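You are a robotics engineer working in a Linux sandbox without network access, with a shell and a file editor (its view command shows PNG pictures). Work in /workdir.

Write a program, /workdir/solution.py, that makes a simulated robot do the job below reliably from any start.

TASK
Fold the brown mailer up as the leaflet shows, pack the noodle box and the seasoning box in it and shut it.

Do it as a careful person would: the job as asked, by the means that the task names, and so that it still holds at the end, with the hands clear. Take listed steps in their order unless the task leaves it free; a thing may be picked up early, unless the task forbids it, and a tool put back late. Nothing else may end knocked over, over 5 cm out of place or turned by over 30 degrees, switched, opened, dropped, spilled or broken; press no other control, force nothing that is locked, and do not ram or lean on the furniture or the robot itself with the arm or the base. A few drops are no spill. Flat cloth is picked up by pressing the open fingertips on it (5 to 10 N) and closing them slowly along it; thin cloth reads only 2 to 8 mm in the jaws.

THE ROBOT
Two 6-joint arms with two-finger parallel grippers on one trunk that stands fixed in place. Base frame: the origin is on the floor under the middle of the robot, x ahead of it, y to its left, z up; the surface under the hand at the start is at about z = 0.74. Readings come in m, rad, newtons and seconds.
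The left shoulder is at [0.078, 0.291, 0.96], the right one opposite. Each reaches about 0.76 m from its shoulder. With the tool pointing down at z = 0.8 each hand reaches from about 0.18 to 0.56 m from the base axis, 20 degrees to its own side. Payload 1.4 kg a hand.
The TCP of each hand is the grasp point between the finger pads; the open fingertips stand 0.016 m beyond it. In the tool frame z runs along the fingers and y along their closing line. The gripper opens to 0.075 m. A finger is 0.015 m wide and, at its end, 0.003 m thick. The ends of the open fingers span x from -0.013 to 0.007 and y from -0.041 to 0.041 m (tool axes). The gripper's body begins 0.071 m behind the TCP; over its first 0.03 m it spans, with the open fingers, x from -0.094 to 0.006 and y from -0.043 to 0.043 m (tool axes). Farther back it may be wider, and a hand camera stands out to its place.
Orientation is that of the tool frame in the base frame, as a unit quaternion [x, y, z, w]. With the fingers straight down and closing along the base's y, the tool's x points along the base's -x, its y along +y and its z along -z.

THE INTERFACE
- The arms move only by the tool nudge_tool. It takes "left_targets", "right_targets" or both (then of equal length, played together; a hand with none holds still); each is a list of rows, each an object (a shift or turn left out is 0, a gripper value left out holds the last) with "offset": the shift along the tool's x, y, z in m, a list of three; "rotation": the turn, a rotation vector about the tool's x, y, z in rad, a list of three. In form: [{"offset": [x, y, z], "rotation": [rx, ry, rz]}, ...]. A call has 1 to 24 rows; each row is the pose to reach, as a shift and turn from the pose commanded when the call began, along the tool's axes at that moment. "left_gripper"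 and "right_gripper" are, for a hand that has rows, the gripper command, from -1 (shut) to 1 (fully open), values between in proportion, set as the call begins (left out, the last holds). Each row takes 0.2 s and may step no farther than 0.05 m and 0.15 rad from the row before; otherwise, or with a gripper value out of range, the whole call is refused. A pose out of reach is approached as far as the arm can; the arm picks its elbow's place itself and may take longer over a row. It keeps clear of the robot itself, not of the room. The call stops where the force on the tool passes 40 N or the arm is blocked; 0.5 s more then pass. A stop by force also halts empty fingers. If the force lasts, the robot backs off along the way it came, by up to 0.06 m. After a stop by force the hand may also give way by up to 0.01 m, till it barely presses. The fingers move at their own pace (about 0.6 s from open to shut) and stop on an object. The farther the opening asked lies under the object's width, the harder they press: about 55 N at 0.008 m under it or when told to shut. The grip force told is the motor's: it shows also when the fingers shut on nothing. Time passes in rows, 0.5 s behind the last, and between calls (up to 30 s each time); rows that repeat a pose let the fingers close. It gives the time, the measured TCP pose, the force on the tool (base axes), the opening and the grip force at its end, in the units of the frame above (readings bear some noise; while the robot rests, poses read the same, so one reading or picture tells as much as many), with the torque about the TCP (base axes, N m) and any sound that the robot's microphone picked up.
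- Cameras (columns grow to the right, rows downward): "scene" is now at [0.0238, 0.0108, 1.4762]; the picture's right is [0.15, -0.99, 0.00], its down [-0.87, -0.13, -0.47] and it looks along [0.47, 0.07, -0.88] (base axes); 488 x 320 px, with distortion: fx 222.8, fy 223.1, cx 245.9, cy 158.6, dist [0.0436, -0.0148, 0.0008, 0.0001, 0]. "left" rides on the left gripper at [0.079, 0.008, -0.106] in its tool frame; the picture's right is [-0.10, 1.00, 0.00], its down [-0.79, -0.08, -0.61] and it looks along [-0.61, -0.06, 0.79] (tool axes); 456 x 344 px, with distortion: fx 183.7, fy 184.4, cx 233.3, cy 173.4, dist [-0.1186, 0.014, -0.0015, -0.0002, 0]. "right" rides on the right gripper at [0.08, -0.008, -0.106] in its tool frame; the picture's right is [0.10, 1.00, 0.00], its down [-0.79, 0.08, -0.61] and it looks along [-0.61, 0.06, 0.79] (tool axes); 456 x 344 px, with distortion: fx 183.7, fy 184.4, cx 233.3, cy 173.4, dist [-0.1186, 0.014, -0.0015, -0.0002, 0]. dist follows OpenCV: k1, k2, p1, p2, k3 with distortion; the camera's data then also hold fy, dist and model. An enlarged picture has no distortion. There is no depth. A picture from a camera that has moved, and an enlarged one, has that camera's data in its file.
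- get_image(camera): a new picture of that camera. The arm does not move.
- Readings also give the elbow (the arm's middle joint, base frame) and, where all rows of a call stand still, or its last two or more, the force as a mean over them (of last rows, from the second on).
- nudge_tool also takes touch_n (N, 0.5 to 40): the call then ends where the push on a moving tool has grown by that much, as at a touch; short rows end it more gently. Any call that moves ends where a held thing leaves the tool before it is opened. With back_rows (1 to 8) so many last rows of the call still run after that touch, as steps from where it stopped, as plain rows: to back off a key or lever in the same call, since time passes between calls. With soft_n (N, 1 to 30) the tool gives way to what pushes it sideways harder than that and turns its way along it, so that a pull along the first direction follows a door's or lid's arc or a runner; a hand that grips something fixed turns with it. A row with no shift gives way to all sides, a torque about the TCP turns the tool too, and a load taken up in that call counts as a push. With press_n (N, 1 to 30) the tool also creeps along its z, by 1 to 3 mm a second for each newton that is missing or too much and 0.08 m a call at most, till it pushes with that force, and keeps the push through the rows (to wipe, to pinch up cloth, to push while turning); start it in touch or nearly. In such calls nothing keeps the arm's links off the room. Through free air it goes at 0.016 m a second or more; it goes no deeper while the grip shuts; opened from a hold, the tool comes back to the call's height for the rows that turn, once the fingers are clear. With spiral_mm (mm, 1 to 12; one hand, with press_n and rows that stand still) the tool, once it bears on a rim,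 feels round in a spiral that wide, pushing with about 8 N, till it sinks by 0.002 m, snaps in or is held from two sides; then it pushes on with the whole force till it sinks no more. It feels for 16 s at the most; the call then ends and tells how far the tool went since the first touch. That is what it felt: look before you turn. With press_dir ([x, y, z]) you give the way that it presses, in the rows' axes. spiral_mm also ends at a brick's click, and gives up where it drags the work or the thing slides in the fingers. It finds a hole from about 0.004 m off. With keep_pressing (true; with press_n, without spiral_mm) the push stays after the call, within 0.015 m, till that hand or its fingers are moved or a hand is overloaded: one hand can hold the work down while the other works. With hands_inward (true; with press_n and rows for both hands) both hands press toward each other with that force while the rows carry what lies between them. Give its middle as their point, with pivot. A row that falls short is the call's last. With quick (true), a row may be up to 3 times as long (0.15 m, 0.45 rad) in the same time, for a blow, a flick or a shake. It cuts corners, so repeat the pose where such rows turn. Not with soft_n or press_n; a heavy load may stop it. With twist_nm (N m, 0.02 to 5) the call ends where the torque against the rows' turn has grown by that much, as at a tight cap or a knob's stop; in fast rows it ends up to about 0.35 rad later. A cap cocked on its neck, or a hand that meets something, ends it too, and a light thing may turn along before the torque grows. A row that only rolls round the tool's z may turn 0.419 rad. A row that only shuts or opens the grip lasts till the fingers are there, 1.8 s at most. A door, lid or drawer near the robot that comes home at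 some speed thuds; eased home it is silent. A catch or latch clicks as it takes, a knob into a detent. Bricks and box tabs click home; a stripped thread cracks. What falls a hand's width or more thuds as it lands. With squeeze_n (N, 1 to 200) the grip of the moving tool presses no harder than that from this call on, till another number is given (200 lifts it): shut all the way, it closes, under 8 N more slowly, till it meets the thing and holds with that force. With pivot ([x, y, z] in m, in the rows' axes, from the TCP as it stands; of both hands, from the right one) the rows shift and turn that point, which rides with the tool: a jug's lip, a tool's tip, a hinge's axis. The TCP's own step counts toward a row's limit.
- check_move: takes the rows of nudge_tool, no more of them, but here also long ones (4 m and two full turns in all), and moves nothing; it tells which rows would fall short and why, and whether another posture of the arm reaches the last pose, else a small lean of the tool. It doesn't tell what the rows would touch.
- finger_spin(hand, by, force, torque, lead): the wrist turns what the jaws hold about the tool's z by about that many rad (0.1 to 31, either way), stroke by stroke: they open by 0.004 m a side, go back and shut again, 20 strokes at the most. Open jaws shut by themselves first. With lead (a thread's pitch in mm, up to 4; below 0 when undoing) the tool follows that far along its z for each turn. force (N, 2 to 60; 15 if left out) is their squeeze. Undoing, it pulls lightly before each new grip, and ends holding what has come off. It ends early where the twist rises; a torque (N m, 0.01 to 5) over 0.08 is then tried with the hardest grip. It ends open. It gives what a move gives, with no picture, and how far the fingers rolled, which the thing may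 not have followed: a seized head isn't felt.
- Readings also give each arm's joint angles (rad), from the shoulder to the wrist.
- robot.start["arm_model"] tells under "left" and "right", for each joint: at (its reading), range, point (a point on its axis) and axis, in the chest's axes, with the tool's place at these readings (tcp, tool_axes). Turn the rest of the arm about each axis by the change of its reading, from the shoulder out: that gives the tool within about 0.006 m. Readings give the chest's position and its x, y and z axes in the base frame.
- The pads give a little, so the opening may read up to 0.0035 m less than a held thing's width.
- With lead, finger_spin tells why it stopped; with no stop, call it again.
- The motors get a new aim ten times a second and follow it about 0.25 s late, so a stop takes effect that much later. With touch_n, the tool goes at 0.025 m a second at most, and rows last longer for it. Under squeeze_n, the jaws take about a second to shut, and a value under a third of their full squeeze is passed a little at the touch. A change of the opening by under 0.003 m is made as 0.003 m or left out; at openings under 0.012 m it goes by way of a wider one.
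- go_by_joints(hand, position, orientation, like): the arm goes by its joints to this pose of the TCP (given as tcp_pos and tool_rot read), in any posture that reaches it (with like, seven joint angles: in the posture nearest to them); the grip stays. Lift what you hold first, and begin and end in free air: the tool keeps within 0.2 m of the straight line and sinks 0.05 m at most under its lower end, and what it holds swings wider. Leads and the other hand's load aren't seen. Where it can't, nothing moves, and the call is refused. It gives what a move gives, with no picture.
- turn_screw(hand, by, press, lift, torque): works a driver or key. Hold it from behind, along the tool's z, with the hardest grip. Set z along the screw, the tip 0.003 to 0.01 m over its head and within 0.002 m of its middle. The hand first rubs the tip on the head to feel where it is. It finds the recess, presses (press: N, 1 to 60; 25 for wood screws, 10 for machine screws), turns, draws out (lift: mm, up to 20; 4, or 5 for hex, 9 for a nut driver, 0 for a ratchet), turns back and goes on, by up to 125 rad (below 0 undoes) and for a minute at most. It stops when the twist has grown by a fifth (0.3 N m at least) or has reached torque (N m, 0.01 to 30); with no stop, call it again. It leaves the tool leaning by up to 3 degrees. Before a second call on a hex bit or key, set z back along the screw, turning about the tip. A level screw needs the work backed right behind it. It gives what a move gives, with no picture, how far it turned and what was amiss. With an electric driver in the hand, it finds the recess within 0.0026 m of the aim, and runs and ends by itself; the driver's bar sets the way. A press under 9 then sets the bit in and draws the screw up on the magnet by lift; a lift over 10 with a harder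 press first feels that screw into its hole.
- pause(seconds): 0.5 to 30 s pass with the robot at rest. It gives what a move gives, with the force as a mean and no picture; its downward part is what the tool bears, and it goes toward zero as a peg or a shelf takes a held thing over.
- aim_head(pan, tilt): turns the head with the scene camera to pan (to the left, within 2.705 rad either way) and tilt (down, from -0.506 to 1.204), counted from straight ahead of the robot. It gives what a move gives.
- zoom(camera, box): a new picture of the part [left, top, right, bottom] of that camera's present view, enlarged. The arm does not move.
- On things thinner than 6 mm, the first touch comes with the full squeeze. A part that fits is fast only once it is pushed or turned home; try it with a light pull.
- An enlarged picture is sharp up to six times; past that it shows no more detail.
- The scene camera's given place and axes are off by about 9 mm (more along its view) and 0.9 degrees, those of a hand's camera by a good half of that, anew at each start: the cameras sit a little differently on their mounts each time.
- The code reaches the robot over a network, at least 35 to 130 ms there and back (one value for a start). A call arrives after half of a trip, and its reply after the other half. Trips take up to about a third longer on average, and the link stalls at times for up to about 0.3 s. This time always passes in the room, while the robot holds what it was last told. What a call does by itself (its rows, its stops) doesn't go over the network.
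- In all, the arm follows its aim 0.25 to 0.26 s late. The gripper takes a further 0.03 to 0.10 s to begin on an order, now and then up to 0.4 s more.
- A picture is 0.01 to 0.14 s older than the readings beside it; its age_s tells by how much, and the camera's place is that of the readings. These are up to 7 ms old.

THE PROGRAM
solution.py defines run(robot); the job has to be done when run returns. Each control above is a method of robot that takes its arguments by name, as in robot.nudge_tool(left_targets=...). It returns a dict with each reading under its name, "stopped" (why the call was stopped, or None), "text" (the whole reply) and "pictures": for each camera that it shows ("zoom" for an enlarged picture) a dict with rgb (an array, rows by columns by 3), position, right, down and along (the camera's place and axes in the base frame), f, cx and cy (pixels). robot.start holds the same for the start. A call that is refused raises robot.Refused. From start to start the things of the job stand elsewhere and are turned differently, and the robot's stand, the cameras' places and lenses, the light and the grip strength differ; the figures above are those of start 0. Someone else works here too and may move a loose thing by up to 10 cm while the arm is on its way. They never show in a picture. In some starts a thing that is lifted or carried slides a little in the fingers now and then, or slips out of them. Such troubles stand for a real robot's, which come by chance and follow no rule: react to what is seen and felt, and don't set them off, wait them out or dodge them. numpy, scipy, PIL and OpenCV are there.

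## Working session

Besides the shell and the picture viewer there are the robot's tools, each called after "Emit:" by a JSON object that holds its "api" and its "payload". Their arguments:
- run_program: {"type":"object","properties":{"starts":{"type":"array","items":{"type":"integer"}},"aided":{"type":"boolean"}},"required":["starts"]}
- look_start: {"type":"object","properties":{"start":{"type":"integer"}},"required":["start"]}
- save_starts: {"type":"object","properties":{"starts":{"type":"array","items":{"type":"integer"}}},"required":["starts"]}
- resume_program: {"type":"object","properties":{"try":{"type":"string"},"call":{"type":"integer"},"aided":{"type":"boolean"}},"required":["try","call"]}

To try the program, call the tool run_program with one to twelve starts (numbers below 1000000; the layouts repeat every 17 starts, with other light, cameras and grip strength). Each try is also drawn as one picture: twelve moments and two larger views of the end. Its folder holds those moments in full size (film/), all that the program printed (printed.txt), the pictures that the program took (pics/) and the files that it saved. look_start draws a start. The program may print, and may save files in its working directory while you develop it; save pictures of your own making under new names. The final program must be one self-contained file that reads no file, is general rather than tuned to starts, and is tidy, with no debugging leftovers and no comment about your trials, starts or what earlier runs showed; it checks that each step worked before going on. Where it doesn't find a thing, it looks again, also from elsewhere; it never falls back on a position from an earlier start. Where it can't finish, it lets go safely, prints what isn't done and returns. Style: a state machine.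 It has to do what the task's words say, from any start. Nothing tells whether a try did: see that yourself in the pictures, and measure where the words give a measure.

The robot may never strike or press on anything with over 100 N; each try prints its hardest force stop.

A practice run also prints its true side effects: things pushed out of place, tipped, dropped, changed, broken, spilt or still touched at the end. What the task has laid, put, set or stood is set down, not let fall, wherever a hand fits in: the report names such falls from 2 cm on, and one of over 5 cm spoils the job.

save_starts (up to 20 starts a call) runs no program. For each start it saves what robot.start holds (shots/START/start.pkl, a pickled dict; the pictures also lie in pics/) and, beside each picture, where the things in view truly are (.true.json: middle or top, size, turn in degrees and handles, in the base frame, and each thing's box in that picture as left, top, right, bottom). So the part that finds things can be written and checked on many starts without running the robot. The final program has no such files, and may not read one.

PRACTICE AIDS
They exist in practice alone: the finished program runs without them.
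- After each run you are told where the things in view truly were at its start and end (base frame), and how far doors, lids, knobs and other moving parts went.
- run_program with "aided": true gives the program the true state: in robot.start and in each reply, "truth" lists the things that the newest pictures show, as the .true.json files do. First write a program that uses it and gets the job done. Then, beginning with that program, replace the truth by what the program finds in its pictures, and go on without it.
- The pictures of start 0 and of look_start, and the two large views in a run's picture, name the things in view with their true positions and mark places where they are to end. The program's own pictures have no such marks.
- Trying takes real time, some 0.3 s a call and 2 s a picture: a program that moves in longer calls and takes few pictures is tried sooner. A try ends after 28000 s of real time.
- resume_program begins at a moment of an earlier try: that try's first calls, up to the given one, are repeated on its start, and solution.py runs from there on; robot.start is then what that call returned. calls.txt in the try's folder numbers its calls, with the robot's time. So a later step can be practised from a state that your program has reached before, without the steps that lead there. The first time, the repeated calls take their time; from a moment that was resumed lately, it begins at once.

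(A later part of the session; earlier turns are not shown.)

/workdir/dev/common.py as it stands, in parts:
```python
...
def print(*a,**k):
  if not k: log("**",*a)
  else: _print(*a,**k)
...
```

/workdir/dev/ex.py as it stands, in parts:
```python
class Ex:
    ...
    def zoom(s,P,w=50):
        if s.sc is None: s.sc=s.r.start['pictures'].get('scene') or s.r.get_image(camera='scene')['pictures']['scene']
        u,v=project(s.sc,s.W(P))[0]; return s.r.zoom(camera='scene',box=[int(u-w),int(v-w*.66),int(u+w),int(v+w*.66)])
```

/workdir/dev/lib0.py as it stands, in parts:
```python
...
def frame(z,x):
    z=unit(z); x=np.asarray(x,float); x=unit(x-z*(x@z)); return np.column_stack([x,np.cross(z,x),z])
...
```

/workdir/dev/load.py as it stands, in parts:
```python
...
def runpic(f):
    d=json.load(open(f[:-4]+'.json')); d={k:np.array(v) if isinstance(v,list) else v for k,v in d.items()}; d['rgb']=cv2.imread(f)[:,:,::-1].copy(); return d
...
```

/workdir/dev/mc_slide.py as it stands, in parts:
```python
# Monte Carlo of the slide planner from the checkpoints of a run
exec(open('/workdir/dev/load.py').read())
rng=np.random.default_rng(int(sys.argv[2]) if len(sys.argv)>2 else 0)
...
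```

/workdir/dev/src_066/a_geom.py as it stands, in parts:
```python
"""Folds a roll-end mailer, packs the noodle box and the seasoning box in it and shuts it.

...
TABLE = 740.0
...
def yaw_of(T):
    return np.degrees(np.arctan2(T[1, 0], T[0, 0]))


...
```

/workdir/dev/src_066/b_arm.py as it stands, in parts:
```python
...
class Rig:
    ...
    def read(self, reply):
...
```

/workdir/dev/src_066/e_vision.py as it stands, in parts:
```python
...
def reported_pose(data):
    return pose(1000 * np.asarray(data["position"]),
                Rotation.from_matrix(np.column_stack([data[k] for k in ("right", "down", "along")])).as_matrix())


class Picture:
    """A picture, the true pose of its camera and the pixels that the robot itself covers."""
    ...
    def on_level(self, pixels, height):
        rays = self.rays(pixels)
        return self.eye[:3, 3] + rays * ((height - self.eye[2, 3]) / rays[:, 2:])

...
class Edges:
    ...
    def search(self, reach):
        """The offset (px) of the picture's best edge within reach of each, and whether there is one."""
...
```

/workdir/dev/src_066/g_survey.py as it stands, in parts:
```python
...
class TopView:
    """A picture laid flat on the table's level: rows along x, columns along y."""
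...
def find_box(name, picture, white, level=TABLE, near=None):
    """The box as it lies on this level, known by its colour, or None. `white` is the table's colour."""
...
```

View /tmp/m1.png

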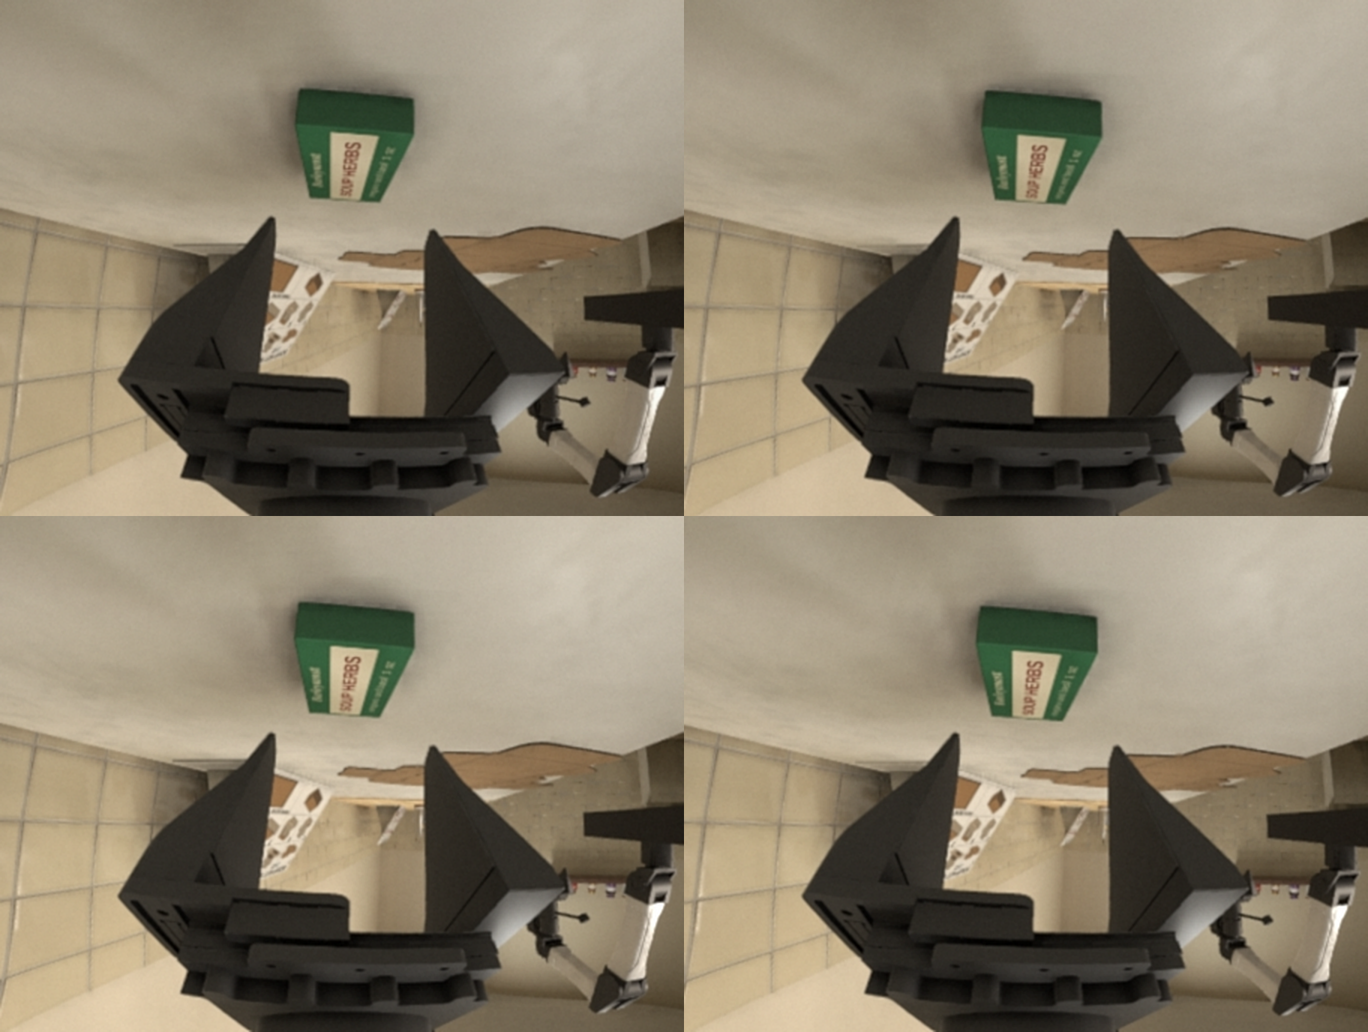

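```bash
cd /workdir && cat > /tmp/t.py <<'EOF'
exec(open('/workdir/dev/load.py').read())
d=runpic('runs/066_start208/pics/051_scene.png'); P=Picture(d,reported_pose(d)); white=TopView(P).table_colour; print(white)
for n in ('057_right','070_right'):
    d=runpic(f'runs/066_start208/pics/{n}.png'); P=Picture(d,reported_pose(d))
    b=find_box('seasoning box',P,white); print(b and (b.frame[:3,3],yaw_of(b.frame)))
    red, green, blue = np.moveaxis(P.colour - white, 2, 0)
    mask = (green - red > 0.25) & (green - blue > 0.1)
    cs=cv2.findContours(cv2.morphologyEx(mask.astype(np.uint8), cv2.MORPH_CLOSE, np.ones((3, 3), np.uint8)),cv2.RETR_EXTERNAL, cv2.CHAIN_APPROX_NONE)[0]
    for c in cs:
        if len(c)>=8:
            s=P.on_level(c[:,0].astype(float),TABLE+9)[:,:2]; print(len(c),s.min(0),s.max(0))
EOF
python3 /tmp/t.py; sed -n 1,48p runs/066_start208/calls.txt | tr '\n' ';'
```

```text
[5.11 5.03 4.91]
(array([ 609.09, -284.07,  740.  ]), np.float64(70.02189312006428))
347 [ 573.59 -339.02] [ 648.4  -226.47]
(array([ 609.83, -284.46,  740.  ]), np.float64(69.67695947615209))
346 [ 573.99 -339.88] [ 648.77 -226.89]
1 0.8 s nudge_tool;2 3.6 s nudge_tool;3 4.4 s go_by_joints;4 6.9 s nudge_tool;5 7.7 s go_by_joints;6 9.0 s aim_head;7 9.1 s get_image;8 9.7 s get_image;9 10.0 s zoom;10 10.1 s zoom;11 10.2 s zoom;12 10.4 s zoom;13 10.7 s zoom;14 10.8 s zoom;15 11.0 s zoom;16 11.2 s zoom;17 15.0 s nudge_tool;18 15.1 s get_image;19 18.9 s nudge_tool;20 19.0 s get_image;21 22.1 s nudge_tool;22 22.2 s get_image;23 25.9 s nudge_tool;24 25.9 s get_image;25 28.6 s nudge_tool;26 28.7 s get_image;27 34.2 s nudge_tool;28 34.3 s get_image;29 38.2 s nudge_tool;30 44.0 s nudge_tool;31 44.8 s nudge_tool;32 44.9 s get_image;33 48.0 s nudge_tool;34 48.0 s get_image;35 50.8 s nudge_tool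;36 50.9 s get_image;37 55.8 s nudge_tool;38 55.9 s get_image;39 61.6 s nudge_tool;40 62.6 s nudge_tool;41 62.7 s zoom;42 63.6 s get_image;43 63.8 s zoom;44 64.0 s zoom;45 64.2 s zoom;46 68.9 s nudge_tool;47 69.0 s get_image;48 69.8 s nudge_tool;
```

View /workdir/runs/066_start213/film.png

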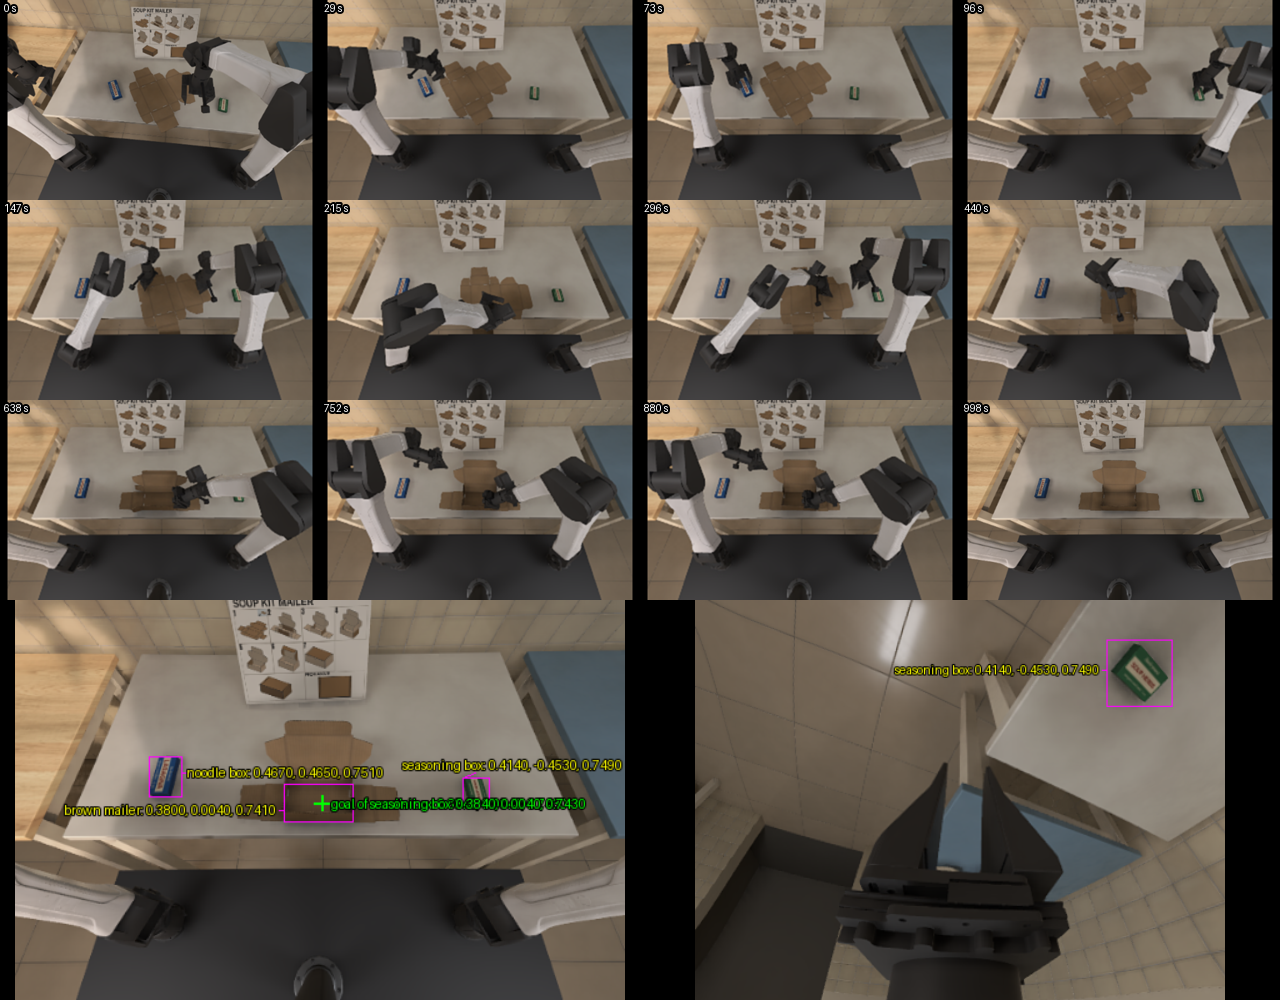

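```bash
cd /workdir && awk '$2>560' runs/066_start213/calls.txt | awk '{printf "%s:%d%s ", $1,$2,($4=="nudge_tool"?"":"_"$4)}'; echo; ls runs/066_start213/pics/*.png | tail -50 | xargs -n1 basename | tr '\n' ' '
```

```text
278:561 279:571_pause 280:573 281:574 282:574_zoom 283:577 284:583 285:584 286:585 287:586 288:587 289:588 290:589 291:589 292:600_pause 293:602 294:603 295:603_zoom 296:609 297:612 298:615 299:615_zoom 300:621 301:622 302:623 303:625 304:631 305:632 306:632_zoom 307:637 308:637_zoom 309:639 310:641 311:643 312:643_zoom 313:646 314:650 315:655 316:656 317:657 318:658 319:659 320:660 321:661 322:662 323:673_pause 324:674 325:675 326:676_zoom 327:678 328:681 329:682 330:683 331:684 332:685 333:686 334:687 335:688 336:689 337:700_pause 338:702 339:703 340:703_zoom 341:707 342:711 343:714 344:714_zoom 345:719 346:725 347:726 348:727 349:728 350:729 351:730 352:731 353:732 354:742_pause 355:744 356:745 357:745_zoom 358:751 359:754 360:757 361:757_zoom 362:759 363:762 364:765 365:765_zoom 366:767 367:770 368:772 369:773 370:775 371:776 372:777 373:779 374:779_zoom 375:786 376:791 377:791_zoom 378:793_zoom 379:799 380:799_zoom 381:801 382:802 383:805 384:805_zoom 385:811 386:814 387:817 388:817_zoom 389:819 390:822 391:825 392:825_zoom 393:827 394:830 395:833 396:833_zoom 397:835 398:838 399:841 400:841 401:843 402:844 403:846 404:848 405:848_zoom 406:854 407:860 408:860_zoom 409:862_zoom 410:867 411:867_zoom 412:869 413:871 414:873 415:873_zoom 416:880 417:883 418:885 419:885_zoom 420:888 421:890 422:893 423:893_zoom 424:895 425:898 426:901 427:901_zoom 428:903 429:906 430:909 431:910 432:911 433:912 434:915 435:917 436:917_zoom 437:923 438:929 439:929_zoom 440:931_zoom 441:936 442:936_zoom 443:938 444:939 445:942 446:942_zoom 447:949 448:951 449:954 450:954_zoom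 451:956 452:959 453:962 454:962_zoom 455:964 456:967 457:970 458:970_zoom 459:972 460:975 461:978 462:979 463:981 464:981 465:983 466:985 467:985_zoom 468:992 469:997 470:997_zoom 
239_zoom.png 256_zoom.png 257_zoom.png 261_zoom.png 263_zoom.png 286_zoom.png 287_zoom.png 289_zoom.png 294_zoom.png 300_zoom.png 302_zoom.png 307_zoom.png 322_zoom.png 336_zoom.png 340_zoom.png 347_zoom.png 350_zoom.png 354_zoom.png 369_zoom.png 383_zoom.png 388_zoom.png 401_zoom.png 406_zoom.png 410_zoom.png 419_zoom.png 423_zoom.png 424_zoom.png 426_zoom.png 430_zoom.png 434_zoom.png 438_zoom.png 442_zoom.png 452_zoom.png 455_zoom.png 456_zoom.png 458_zoom.png 462_zoom.png 467_zoom.png 471_zoom.png 475_zoom.png 484_zoom.png 488_zoom.png 489_zoom.png 491_zoom.png 495_zoom.png 499_zoom.png 503_zoom.png 507_zoom.png 517_zoom.png 520_zoom.png 
```

```bash
cd /workdir && python3 - <<'EOF'
from PIL import Image, ImageDraw
ns=[350,354,369,383,388,401,406,410,419,423,424,520]
ims=[Image.open(f'runs/066_start213/pics/{n}_zoom.png').convert('RGB') for n in ns]
print([i.size for i in ims])
w,h=488,320
W=Image.new('RGB',(w*3,h*4))
for i,(im,n) in enumerate(zip(ims,ns)):
    im=im.resize((w,h)); ImageDraw.Draw(im).text((4,4),str(n),fill='yellow'); W.paste(im,(w*(i%3),h*(i//3)))
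W.save('/tmp/m1.png')
EOF
```

```text
[(488, 321), (488, 321), (488, 321), (488, 321), (488, 321), (488, 321), (488, 321), (488, 321), (488, 321), (488, 321), (488, 321), (488, 321)]
```

View /tmp/m1.png

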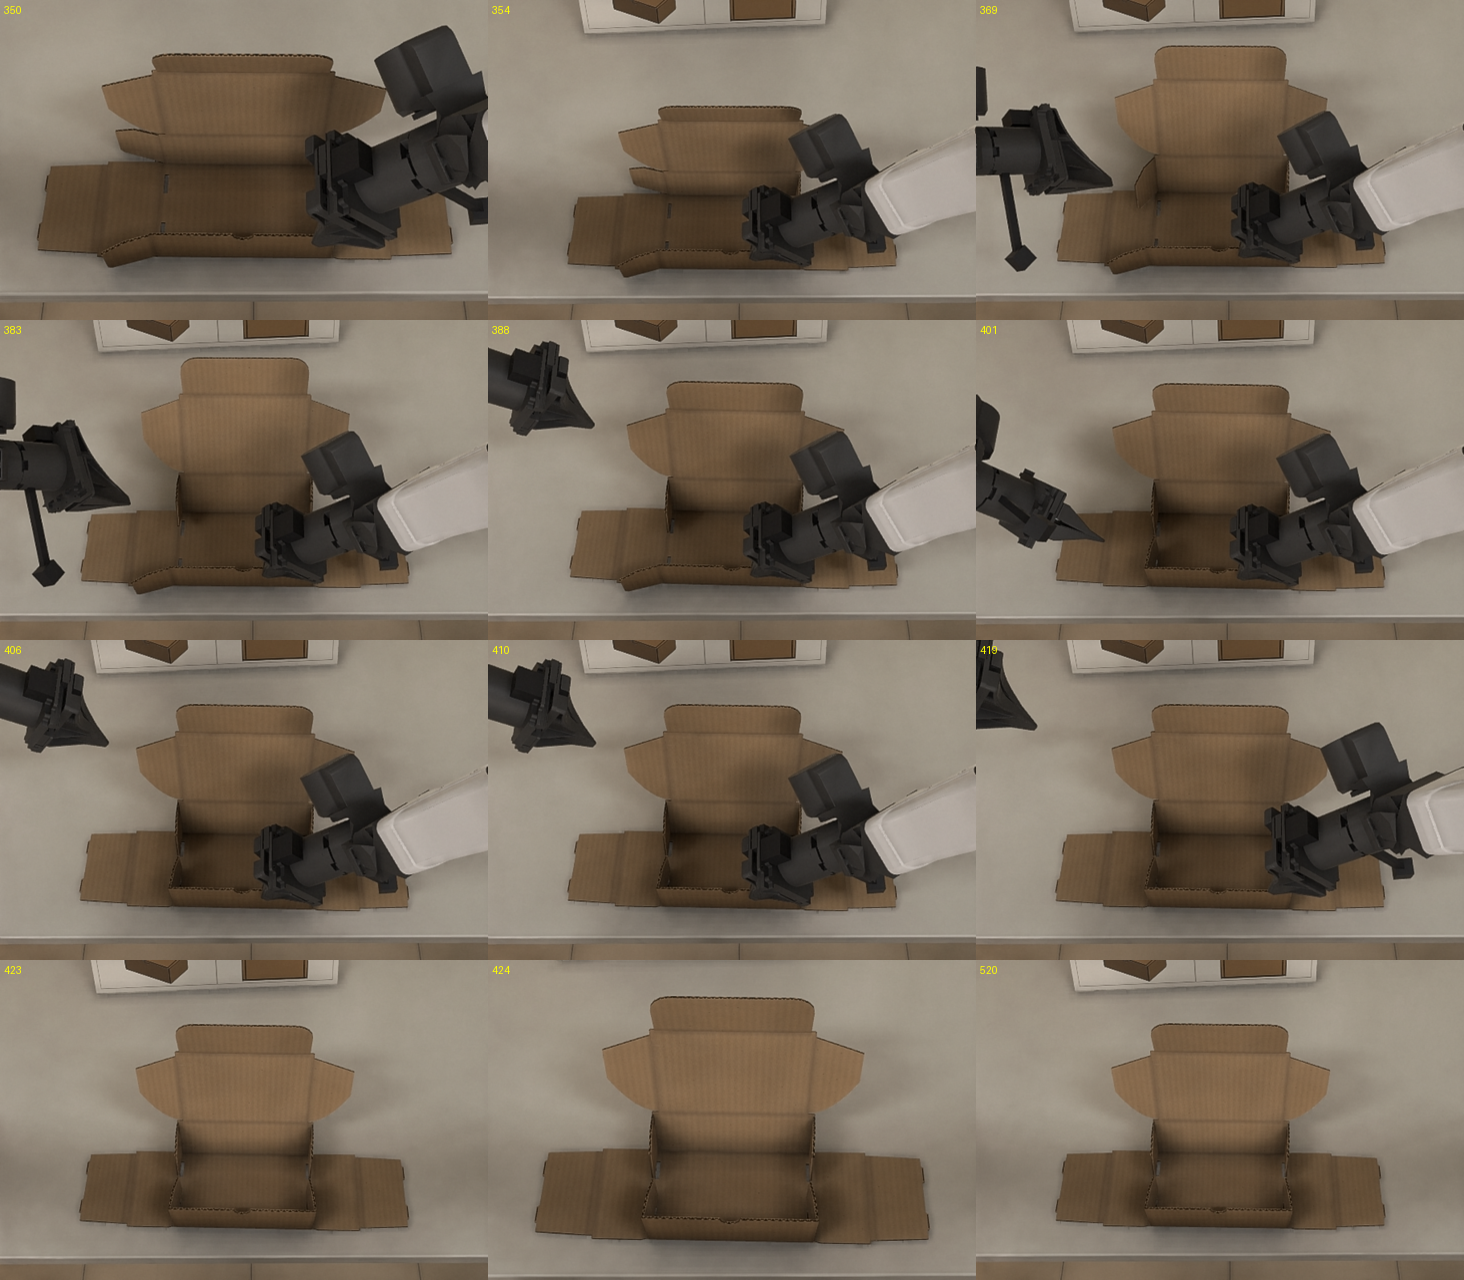

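```bash
cd /workdir && cat dev/st.sh; bash dev/st.sh 063_139 fold_left_ears | cut -c1-220; cat dev/hooks.py
```

```text
# st.sh RUN_START STATE [drop regex]: the log of one attempt at a state
cd /workdir; awk -v s="checkpoint $2 call" 'index($0,"== checkpoint")==1{p=index($0,s)>0} p' runs/${1/_/_start}/log.txt | grep -v "anchor\|pan,\|held thing\|${3:-zzzz}" | sed -e 's/[NS]\[[^]]*\] y[-0-9]* t[0-9]* //g' -e 's/ [LR]w=9[0-9]//g' -e 's/ t0 / /' -e 's/  */ /g' -e 's/\[ /[/g' -e 's/\. / /g' -e 's/\.\]/]/g' -e 's/\(y-\?[0-9]*\)\.0/\1/' -e 's/, 74[12]\]/]/' -e 's/ [0-9]*s / /' -e 's/ T=2[0-9]$//' -e 's/(the readings.*//' | cut -c1-170
== checkpoint fold_left_ears call 406 t 848 M[382, -3] y-90 
 look#407 0.95 n318 off[-7 -2] -0.9 
 look#409 0.96 n259 off[-7 -2] -1.0 
#411 pinch 2.4 r [25.4 -62.6 38.5] P[5 -1 7] w2 M[379, -3] y-91 B=87 Lfe=-14 Rbe=93 Rfe=95
 look#413 0.92 n227 off[-7 -1] -0.1 B=87/87 Lfe=-14/-14 Lbe=-16/-16
#423 bend ('back ear', -1) 156 short -2.3 l [-59.6 48.3 36.4] P[8 11 -15] w0 M[379, -4] y-91 B=69 Lbe=151 Lfe=-14 Rbe=93 Rfe=95
#424 held l [-59.5 48.6 36.2] P[7 10 -13] w0 M[379, -4] y-91 B=69 Lbe=151 Lfe=-14 Rbe=93 Rfe=95
 look#427 0.86 n195 off[-7 -1] -0.2 B=70/69 Lfe=-14/-14 Lbe=92/90
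#436 bend ('front ear', -1) 156 short -3.8 l [-60.6 -40.4 21.6] P[0 -0 1] w0 M[379, -4] y-91 B=69 Lfe=159 Rbe=93 Rfe=95
#437 held l [-60.3 -40.6 22 ] P[0 -0 1] w0 M[379, -4] y-91 B=69 Lfe=159 Rbe=93 Rfe=95
 look#440 0.88 n207 off[-7 -1] -0.1 B=70/69 Lfe=95/95 Lbe=91/90
#442 upright l [-123.6 57.2 131.4] P[-1 0 0] w0 M[379, -4] y-91 Lfe=95 Lw=3 Lid=2 Rbe=93 Rfe=95
 look#444 0.96 n210 off[-7 -1] -0.1 B=91/89 Lfe=95/95 Lbe=91/90

# ======== development hooks (not part of the final program)
import pickle, time, sys, base64, zlib, traceback
np.set_printoptions(precision=1, suppress=True, linewidth=220)
_LOG = open('log.txt', 'a')
def log(*a): print(*a, file=_LOG, flush=True)
SHORT = {'front wall': 'F', 'back wall': 'B', 'lid': 'Lid', 'tuck flap': 'T'}
LONG = {'front wall': 'front', 'back wall': 'back', 'lid': 'lid', 'tuck flap': 'flap'}
for _s, _g in (('left', -1), ('right', 1)):
    for _n, _k, _l in (('front ear', 'fe', 'front ear'), ('back ear', 'be', 'back ear'), ('outer wall', 'o', 'outer'), ('wall top', 't', 'top'), ('inner wall', 'i', 'inner'), ('lid wing', 'w', 'wing')):
        SHORT[_s + ' ' + _n] = _s[0].upper() + _k; LONG[_s + ' ' + _n] = (_l, _g)
class Spy:
    def __init__(s, robot, n=0):
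        s._r = robot; s.start = robot.start; s.Refused = robot.Refused; s.n = n; s.T = {}; s.t = 0; s.angles = {}; s.note(robot.start)
    def note(s, r):
        t = r.get('truth') or []
        if 'left_moment' in r: s.last = r
        s.now = {x['name']: x for x in (t['things'] if isinstance(t, dict) else t)}; s.T.update(s.now); s.t = r.get('time_s', s.t)
        s.angles.update({LONG[n[13:]]: x['now'] for n, x in s.now.items() if 'now' in x and n[13:] in LONG})
    def __getattr__(s, name):
        def f(**k):
            r = getattr(s._r, name)(**k); s.n += 1; s.note(r)
            x = ' | '.join(l for l in r['text'].split('\n') if l and not l.startswith(('time_s', 'left_', 'right_', 'chest', 'head pan')) and 'joints allow' not in l and 'stops so far' not in l)
            if x and name in ('nudge_tool', 'pause', 'go_by_joints'): log('   !! #%d' % s.n, x[:260])
            for a in ('left', 'right'):
                F = r.get(a + '_contact_force')
                if name == 'nudge_tool' and np.linalg.norm(F) > 30: log('   !F #%d' % s.n, a, F)
            return r
        return f
    def tstr(s):
        m = s.now.get('brown mailer')
        o = '' if not m else 'M%s y%s t%s ' % ([int(round(v * 1000)) for v in m['centre']], m['yaw'], m.get('tilt'))
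        o += ''.join('%s%s y%.0f t%s ' % (n[0].upper(), [int(round(v * 1000)) for v in t['centre']], t['yaw'], t.get('tilt')) for n, t in s.now.items() if n.endswith(' box') and abs(t['centre'][1]) < 0.2)
        return o + ' '.join('%s=%.0f' % (SHORT[n[13:]], t['now']) for n, t in sorted(s.now.items()) if 'now' in t and n[13:] in SHORT and abs(t['now']) > 1.5 and (n[13:] in ('lid', 'tuck flap') or 'wing' in n or abs(t['now'] - 90) > 2.5))
def say(w, *arms, tag=''):
    for a in arms: pickle.dump((a.name, tag, a.aimed, a.joints, a.force, np.array(w.robot.last[a.name + '_moment'])), open('rec.pkl', 'ab'))
    Mi = inverse(w.mailer.frame)
    log('#%d %.0fs' % (w.robot.n, w.robot.t), tag, *['%s %s P%s w%.0f' % (a.name[0], apply(Mi, a.pose[:3, 3]), (Mi[:3, :3] @ a.push).round(), a.width) for a in arms], w.robot.tstr())
def seen_log(w, f, loose):
    R = {v: SHORT[k] for k, v in LONG.items()}; m = w.robot.now.get('brown mailer'); T = f.mailer.frame
    off = '' if not m else 'off%s %.1f' % ((T[:2, 3] - 1000 * np.array(m['centre'][:2])).round(), wrap(yaw_of(T) - m['yaw']))
    log('   look#%d %.2f n%d' % (w.robot.n, f.share, f.count), off, ' '.join('%s=%.0f/%.0f' % (R[h], f.mailer.angles[h], w.robot.angles.get(h, 0)) for h in HINGES if abs(f.mailer.angles[h] - w.robot.angles.get(h, 0)) > 2.5 or loose.get(h, 0) > 5))
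def keep_look(w, pictures, guesses, spread):
    P = [dict(rgb=p.rgb, eye=p.eye, f=p.focus[0], fy=p.focus[1], cx=p.centre[0], cy=p.centre[1], dist=p.lens, covered=p.covered) for p in pictures]
    pickle.dump((w.robot.n, P, w.mailer.frame, w.mailer.angles, guesses, spread, dict(w.robot.angles), w.robot.now.get('brown mailer')), open('looks.pkl', 'ab'))
_CL = {}
def _enc(o, memo):
    if type(o).__name__ in _CL and not isinstance(o, type):
        if id(o) not in memo:
            memo[id(o)] = d = {'__c': type(o).__name__}; d['v'] = {k: _enc(v, memo) for k, v in vars(o).items() if k not in ('robot', 'shots')}
        return memo[id(o)]
    if isinstance(o, dict): return {k: _enc(v, memo) for k, v in o.items()}
    if isinstance(o, (list, tuple)): return type(o)(_enc(v, memo) for v in o)
    return o
def _dec(o, memo):
    if isinstance(o, dict) and '__c' in o:
        if id(o) not in memo:
            memo[id(o)] = x = object.__new__(_CL[o['__c']]); x.__dict__.update({k: _dec(v, memo) for k, v in o['v'].items()})
        return memo[id(o)]
    if isinstance(o, dict): return {k: _dec(v, memo) for k, v in o.items()}
    if isinstance(o, (list, tuple)): return type(o)(_dec(v, memo) for v in o)
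    return o
def _classes(): _CL.update({k: v for k, v in globals().items() if isinstance(v, type) and k in ('Worker', 'Mover', 'Job', 'Folder', 'Packer', 'Arm', 'Mailer', 'Sighting', 'Box', 'Solid')})
def checkpoint(w, name):
    w.heard = ''; _classes(); pickle.dump((w.robot.n, w.robot.angles, _enc(w, {})), open('ck_%s.pkl' % name, 'wb')); log('== checkpoint', name, 'call', w.robot.n, 't %.0f' % w.robot.t, w.robot.tstr())
def restore(robot, blob, cls):
    _classes(); n, ang, e = pickle.loads(zlib.decompress(base64.b64decode(blob))); e['__c'] = cls.__name__; w = _dec(e, {}); w.robot = Spy(robot, n); w.robot.angles = {**ang, **w.robot.angles}; w.heard = ''
    for k, v in NEW_FIELDS.items(): w.__dict__.setdefault(k, v)
    for a in w.arms: a.__dict__.setdefault('adrift', False)
    return w
NEW_FIELDS = {}
RESUME = None
```

```bash
cd /workdir && for d in runs/063_start* runs/062_start*; do echo "## ${d##*/}"; grep -E "held [lr] |upright|checkpoint fold_(right|left)_(ears|side)|look#" $d/log.txt | awk '/checkpoint fold_right_ears/{p=1} /checkpoint fold_right_side/{p=0} p' | python3 -c "
import sys,re
o=[]
for l in sys.stdin:
    if 'checkpoint' in l: o.append('|'); continue
    if 'look#' in l:
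        m=re.search(r'B=(\S+)',l)
        if m: o.append('B'+m[1].split('/')[1])
        continue
    m=re.search(r' B=(\d+)',l); e=re.findall(r'([LR][bf]e)=(1[2-9]\d)',l)
    o.append(('UP' if 'upright' in l else ''.join(a+b for a,b in e))+'(%s)'%(m[1] if m else 90))
print(' '.join(o))"; done
```

```text
## 063_start136
| B86 Rbe154(74) B74 Rfe162(74) B74 UP(90) B90 | B89 Lbe152(71) B71 Lfe160(71) B71 UP(90) B90
## 063_start137
| B86 Rbe157(75) B75 Rfe160(75) B75 UP(90) B91 | B89 Lbe153(71) B71 Lfe161(71) B71 UP(90) B91
## 063_start138
| B83 Rbe153(68) B68 Rfe159(68) B68 UP(90) B88 | B87 Lbe150(68) B68 Lfe158(68) B68 UP(90) B88
## 063_start139
| B84 Rbe155(72) B72 Rfe159(72) B72 UP(90) B89 | B87 Lbe151(69) B69 Lfe159(69) B69 UP(90) B89
## 063_start141
| B86 Rbe154(73) B73 Rfe161(73) B73 UP(90) B89 | B88 Lbe152(70) B70 Lfe160(70) B70 UP(90) B90
## 063_start142
| B85 Rbe151(71) B71 Rfe158(71) B71 UP(90) B89 | B88 Lbe152(69) B69 Lfe163(69) B69 UP(90) B89
## 063_start143
| B85 Rbe153(71) B71 Rfe160(71) B71 UP(90) B89 | B88 Lbe152(69) B69 Lfe161(69) B69 UP(90) B89
## 063_start144
| B85 Rbe159(75) B75 Rfe160(75) B75 UP(90) B90 | B89 Lbe152(70) B70 Lfe161(70) B70 UP(90) B91
## 063_start148
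| B84 Rbe152(70) B70 Rfe162(70) B70 UP(90) B88 | B86 Lbe152(68) B68 Lfe158(68) B68 UP(90) B89
## 063_start149
| B85 Rbe151(69) B69 Rfe162(69) B69 UP(90) B88 | B87 Lbe154(70) B70 Lfe159(70) B70 UP(90) B88
## 063_start150
| B85 Rbe156(71) B71 Rfe161(71) B71 UP(90) B89 | B88 Lbe153(69) B69 Lfe161(69) B69 UP(90) B89
## 063_start151
| B86 Rbe153(72) B72 Rfe161(72) B72 UP(90) B89 | B88 Lbe151(69) B69 Lfe162(69) B69 UP(90) B89
## 062_start103
| B87 Rbe156(73) B73 Rfe160(73) B73 UP(90) B90 | B89 Lbe151(69) B69 Lfe159(69) B69 UP(90) B90
## 062_start106
| B84 Rbe152(70) B70 Rfe160(70) B70 UP(90) B89 | B87 Lbe150(70) B70 Lfe160(70) B70 UP(90) B89
## 062_start111
| B86 Rbe154(74) B74 Rfe160(74) B74 UP(90) B90 | B89 Lbe152(69) B69 Lfe159(69) B69 UP(90) B90
## 062_start112
| B86 Rbe156(72) B72 Rfe160(72) B72 UP(90) B89 | B88 Lbe154(70) B70 Lfe161(70) B70 UP(90) B90
## 062_start118
| B85 (85) B85 (84) B84 (83) B83 Rfe161(83) B83 (83) B83 B83 | B83 (83) B83 UP(95) B89 Rbe159(72) B72 UP(90) B89 | B89 Lbe151(69) B69 Lfe160(69) B69 UP(90) B90
## 062_start121
| B84 Rbe152(68) B68 Rfe160(68) B68 UP(90) B88 | B88 Lbe151(69) B69 Lfe160(69) B69 UP(90) B88
## 062_start122

## 062_start124
| B86 Rbe154(70) B70 Rfe160(70) B70 UP(90) B88 | B87 Lbe152(70) B70 Lfe161(70) B70 UP(90) B89
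## 062_start130
| B86 Rbe153(72) B72 Rfe162(72) B72 UP(90) B89 | B88 Lbe152(69) B69 Lfe160(69) B69 UP(90) B90
## 062_start131
| B83 Rbe151(69) B69 Rfe161(69) B69 UP(90) B88 | B86 Lbe151(69) B69 Lfe160(69) B69 UP(90) B89
## 062_start133
| B88 Rbe157(74) B74 Rfe163(74) B74 UP(90) B90 | B89 B89 B89 | B88 B88 B88 | B88 Lbe153(70) B70 Lfe160(70) B70 UP(90) B90
## 062_start134
| B87 Rbe158(75) B75 Rfe162(75) B75 UP(90) B90 | B89 Lbe152(68) B68 Lfe158(68) B68 UP(90) B91
```

```bash
cd /workdir && cat > solution.py <<'EOF'
def run(robot):
    r = robot.zoom(camera="scene", box=[170, 60, 330, 165])
    robot.get_image(camera="left")
    r = robot.pause(seconds=0.5)
    t = r["truth"]; t = t["things"] if isinstance(t, dict) else t
    for x in t:
        if 'now' in x and abs(x['now']) > 2: print(x['name'][13:], round(x['now']), end='; ')
        if x['name'] == 'brown mailer': print(x['centre'], x['yaw'], x.get('tilt'), end='; ')
    for k in ('left_tcp_pos', 'left_tool_rot', 'left_contact_force', 'right_tcp_pos', 'right_contact_force'): print(k, r[k])
EOF
```

```text
(no output)
```

Emit:
{"api": "resume_program", "payload": {"try": "066_start213", "call": 322, "aided": true}}

```text
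start 213: the program ran to its end; ended at 664 s after 3 calls; force stops 0; side effects: kit box front is still touched; kit box left back ear is still touched; picture: runs/067_start213/film.png
truly, at the start (base frame, m): brown mailer middle [0.46, 0.088, 0.741], turned -150.0 degrees; noodle box middle [0.475, 0.331, 0.751], turned -151.0 degrees; brown mailer inside top [0.462, 0.084, 0.743], turned -150.0 degrees; seasoning box middle [0.428, -0.321, 0.749], turned -12.0 degrees; brown mailer right back ear middle [0.399, -0.05, 0.741], turned to 0.0 degrees (shut 90.0, open 0.0); brown mailer right inner wall middle [0.287, -0.012, 0.741], turned to -0.0 degrees (shut 90.0, open 0.0); brown mailer right wall top middle [0.317, 0.006, 0.741], turned to -0.0 degrees (shut 90.0, open 0.0); brown mailer right lid wing middle [0.454, -0.123, 0.741], turned to 0.0 degrees (shut 90.0, open 0.0); brown mailer right outer wall middle [0.347, 0.023, 0.741], turned to -0.0 degrees (shut 90.0, open 0.0); brown mailer right front ear middle [0.31, 0.105, 0.741], turned to -0.0 degrees (shut 90.0, open 0.0); brown mailer back wall middle [0.505, 0.009, 0.741], turned to -0.0 degrees (shut 90.0, open 0.0); brown mailer lid middle [0.549, -0.068, 0.741], turned to -0.0 degrees (shut 90.0, open 0.0); brown mailer tuck flap middle [0.592, -0.142, 0.741], turned to -0.0 degrees (shut 90.0, open 0.0); brown mailer front wall middle [0.415, 0.166, 0.741], turned to 0.0 degrees (shut 90.0, open 0.0); brown mailer left lid wing middle [0.645, -0.013, 0.741], turned to 0.0 degrees (shut 90.0, open 0.0); brown mailer left back ear middle [0.609, 0.071, 0.741], turned to 0.0 degrees (shut 90.0, open 0.0)
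truly, at the end (base frame, m): brown mailer middle [0.381, 0.002, 0.741], turned -91.0 degrees; noodle box middle [0.467, 0.465, 0.751], turned -179.0 degrees; brown mailer inside top [0.385, 0.002, 0.743], turned -91.0 degrees; brown mailer left back ear middle [0.45, 0.078, 0.776], turned to 132.4 degrees (shut 90.0, open 0.0); brown mailer front wall middle [0.322, 0.002, 0.773], turned to 89.7 degrees (shut 90.0, open 0.0); brown mailer right front ear middle [0.347, -0.09, 0.772], turned to 95.8 degrees (shut 90.0, open 0.0); brown mailer back wall middle [0.463, 0.001, 0.763], turned to 43.3 degrees (shut 90.0, open 0.0); brown mailer left outer wall middle [0.383, 0.132, 0.742], turned to 0.1 degrees (shut 90.0, open 0.0); brown mailer right outer wall middle [0.38, -0.128, 0.742], turned to 0.4 degrees (shut 90.0, open 0.0); brown mailer left front ear middle [0.316, 0.123, 0.772], turned to -16.3 degrees (shut 90.0, open 0.0); brown mailer left wall top middle [0.383, 0.167, 0.742], turned to -0.1 degrees (shut 90.0, open 0.0); brown mailer lid middle [0.527, 0.0, 0.825], turned to 0.8 degrees (shut 90.0, open 0.0); brown mailer left lid wing middle [0.529, 0.11, 0.825], turned to 0.2 degrees (shut 90.0, open 0.0); brown mailer right back ear middle [0.443, -0.093, 0.781], turned to 92.9 degrees (shut 90.0, open 0.0); brown mailer right wall top middle [0.379, -0.163, 0.742], turned to -0.1 degrees (shut 90.0, open 0.0); brown mailer left inner wall middle [0.384, 0.201, 0.742], turned to 0.0 degrees (shut 90.0, open 0.0)
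truly, parts that move: brown mailer right back ear turns from 90 (shut) to 0 (open) degrees: 0 at the start, -34 to 155.5 on the way, 92.9 at the end; brown mailer right inner wall turns from 90 (shut) to 0 (open) degrees: -0 at the start, -0.1 to -0 on the way, -0.1 at the end; brown mailer right wall top turns from 90 (shut) to 0 (open) degrees: -0 at the start, -0.1 to -0 on the way, -0.1 at the end; brown mailer right lid wing turns from 90 (shut) to 0 (open) degrees: 0 at the start, 0 to 3.8 on the way, 1.4 at the end; brown mailer right outer wall turns from 90 (shut) to 0 (open) degrees: -0 at the start, -0 to 0.9 on the way, 0.4 at the end; brown mailer right front ear turns from 90 (shut) to 0 (open) degrees: -0 at the start, -33 to 160.2 on the way, 95.8 at the end; brown mailer back wall turns from 90 (shut) to 0 (open) degrees: -0 at the start, -0.1 to 148.3 on the way, 43.3 at the end; brown mailer lid turns from 90 (shut) to 0 (open) degrees: -0 at the start, -0.4 to 11.1 on the way, 0.8 at the end
[0.381, 0.002, 0.741] -91.0 0; left back ear 132; front wall 90; right front ear 96; back wall 43; left front ear -16; right back ear 93; left_tcp_pos [0.4159, 0.0543, 0.7975]
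left_tool_rot [-0.22, 0.877, -0.27, 0.33]
left_contact_force [-4.9, -0.4, 3.9]
right_tcp_pos [0.3174, -0.032, 0.7951]
right_contact_force [-0.3, -2.2, 15.0]
```

```bash
cd /workdir && ls runs/067_start213/pics | tail -8; python3 - <<'EOF'
from PIL import Image
import glob
fs=sorted(glob.glob('runs/067_start213/pics/*.png'))[-2:]
print(fs)
ims=[Image.open(f).convert('RGB') for f in fs]
W=Image.new('RGB',(1460,600))
x=0
for im in ims:
    im=im.resize((int(im.width*1.5),int(im.height*1.5)),Image.LANCZOS); W.paste(im,(x,0)); x+=im.width
W.save('/tmp/m1.png')
EOF
grep -h "held l \|held r " runs/063_start*/log.txt | grep "[LR]be=1[2-6]" | cut -c1-90
```

```text
368_zoom.json
368_zoom.png
369_left.json
369_left.png
['runs/067_start213/pics/368_zoom.png', 'runs/067_start213/pics/369_left.png']
#260 526s held r [59.2 48.4 35.8] P[ -6.  10. -13.] w0 M[381, -5, 742] y-91.0 t0 B=74 Lfe=
#304 628s held l [-57.1  48.   35.2] P[ 1.  2. -2.] w0 M[379, -5, 741] y-91.0 t0 B=71 Lbe=
#301 610s held r [58.4 48.5 35.3] P[-4.  6. -8.] w0 M[369, -1, 742] y-90.0 t0 B=75 Lfe=-26
#344 712s held l [-58.   48.9  35. ] P[ 2.  4. -5.] w0 M[367, 0, 742] y-90.0 t0 B=71 Lbe=1
#280 565s held r [58.8 50.7 35.8] P[-3.  5. -7.] w0 M[391, 0, 742] y-90.0 t0 B=68 Lfe=-16 
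#323 666s held l [-59.5  49.6  35.1] P[ 3.  5. -6.] w0 M[391, 1, 741] y-90.0 t0 B=68 Lbe=1
#381 788s held r [59.6 50.5 35.4] P[-3.  5. -7.] w0 M[383, -2, 742] y-90.0 t0 B=72 Lfe=-14
#424 889s held l [-59.5  48.6  36.2] P[  7.  10. -13.] w0 M[379, -4, 741] y-91.0 t0 B=69 L
#261 551s held r [58.6 48.5 34.7] P[-2.  4. -5.] w0 M[398, 1, 742] y-91.0 t0 B=73 Lfe=-14 
#304 653s held l [-58.2  48.1  34.9] P[ 1.  2. -4.] w0 M[398, 1, 742] y-91.0 t0 B=70 Lbe=1
#285 565s held r [60.5 46.6 32.7] P[-4.  6. -7.] w0 M[377, -8, 742] y-92.0 t0 B=71 Lfe=-13
#328 664s held l [-57.8  49.7  36.3] P[ 4.  6. -8.] w0 M[376, -8, 742] y-92.0 t0 B=69 Lbe=
#277 580s held r [59.  49.2 36.1] P[-5.  7. -9.] w0 M[384, 2, 742] y-91.0 t0 B=71 Lfe=-35 
#321 684s held l [-58.9  49.1  35.3] P[ 3.  6. -7.] w0 M[384, 2, 742] y-91.0 t0 B=69 Lbe=1
#264 554s held r [57.8 49.8 35.7] P[-2.  3. -4.] w0 M[385, 3, 742] y-89.0 t0 B=75 Lfe=-30 
#308 659s held l [-59.8  49.3  35.2] P[ 5.  7. -9.] w0 M[383, 1, 742] y-89.0 t0 B=70 Lbe=1
#311 642s held r [57.7 49.5 35.9] P[-1.  2. -2.] w0 M[410, -5, 742] y-90.0 t0 B=70 Lfe=-13
#354 746s held l [-59.   50.7  34.9] P[ 2.  3. -5.] w0 M[408, -6, 741] y-90.0 t0 B=68 Lbe=
#279 576s held r [59.8 51.1 34.9] P[-3.  4. -5.] w0 M[385, 0, 742] y-91.0 t0 B=69 Lfe=-30 
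#323 680s held l [-58.5  49.2  34.6] P[ 2.  4. -5.] w0 M[383, 1, 742] y-91.0 t0 B=70 Lbe=1
#272 555s held r [58.  49.3 34.3] P[ 0.  0. -0.] w0 M[387, 4, 742] y-89.0 t0 B=71 Lfe=-34 
#316 659s held l [-57.7  50.2  36.6] P[ 1.  3. -3.] w0 M[387, 5, 741] y-89.0 t0 B=69 Lbe=1
#265 552s held r [58.2 49.  36.8] P[-4.  6. -8.] w0 M[366, -3, 742] y-90.0 t0 B=72 Lfe=-19
#308 654s held l [-58.8  48.3  32.7] P[-2. -3.  4.] w0 M[365, -3, 741] y-90.0 t0 B=69 Lbe=
```

View /tmp/m1.png

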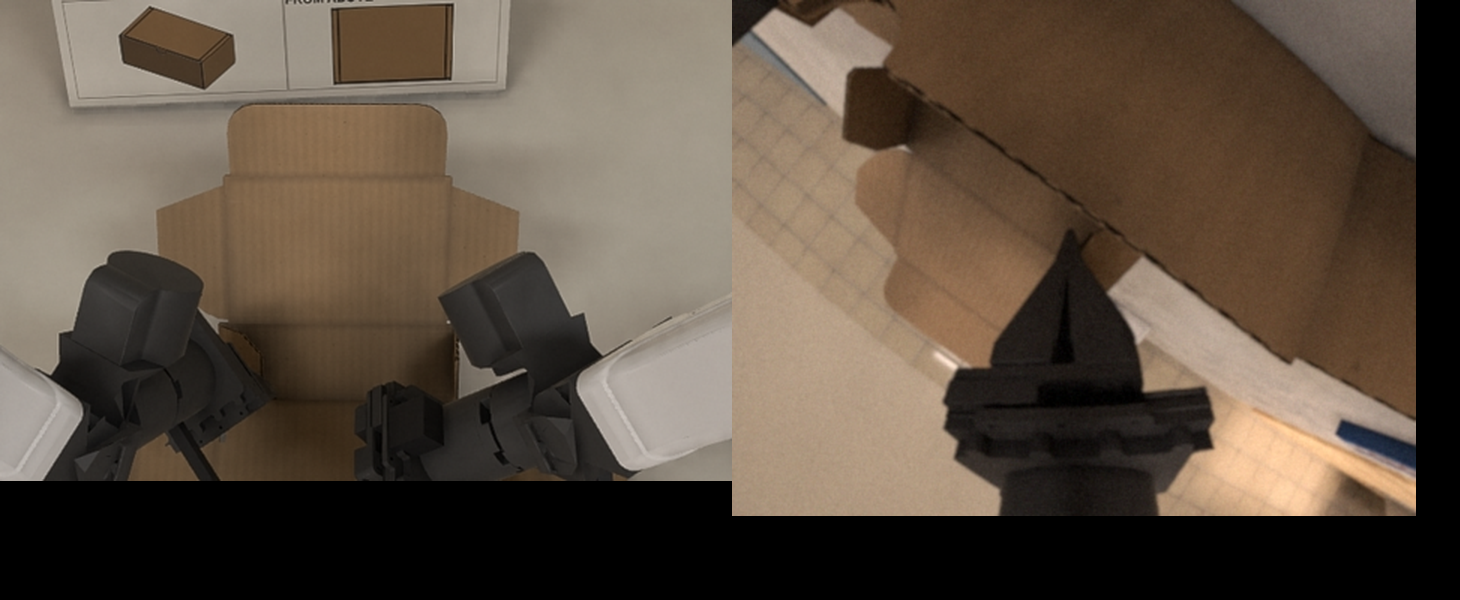

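Emit:
{"api": "save_starts", "payload": {"starts": [208,213]}}

```text
shots/208: start.pkl, pics/000_scene.true.json, pics/000_right.true.json, pics/000_left.true.json
shots/213: start.pkl, pics/000_scene.true.json, pics/000_right.true.json, pics/000_left.true.json
```

```bash
cd /workdir && cat dev/common.py; sed -n 40,80p dev/dry.py
```

```text
class Stop(Exception): pass
def begin(robot):
  if RESUME is None: return Job(Spy(robot)), "find the things"
  w=restore(robot,RESUME,Job); return w, w.state
_ck=checkpoint
def checkpoint(w,name):
  w.state=name; _ck(w,name.replace(' the','').replace(' ','_')+('%d'%w.failures if w.failures else ''))
  if name==STOP: raise Stop()
_print=print
def print(*a,**k):
  if not k: log("**",*a)
  else: _print(*a,**k)
def run(robot):
  try: run_states(robot)
  except Stop: pass
  except Exception: log('** CRASH',traceback.format_exc()[-900:])
  log('== end cpu %.0f'%time.process_time())
import traceback
G['Job'].recover=lambda s,g:print([f.name+':%d'%f.lineno for f in traceback.extract_tb(sys.exc_info()[2])][2:])
G['begin']=lambda r:(w,args[0].replace('_',' ') if args else w.state)
G['run_states'](R()); cp(w,'\n')
```

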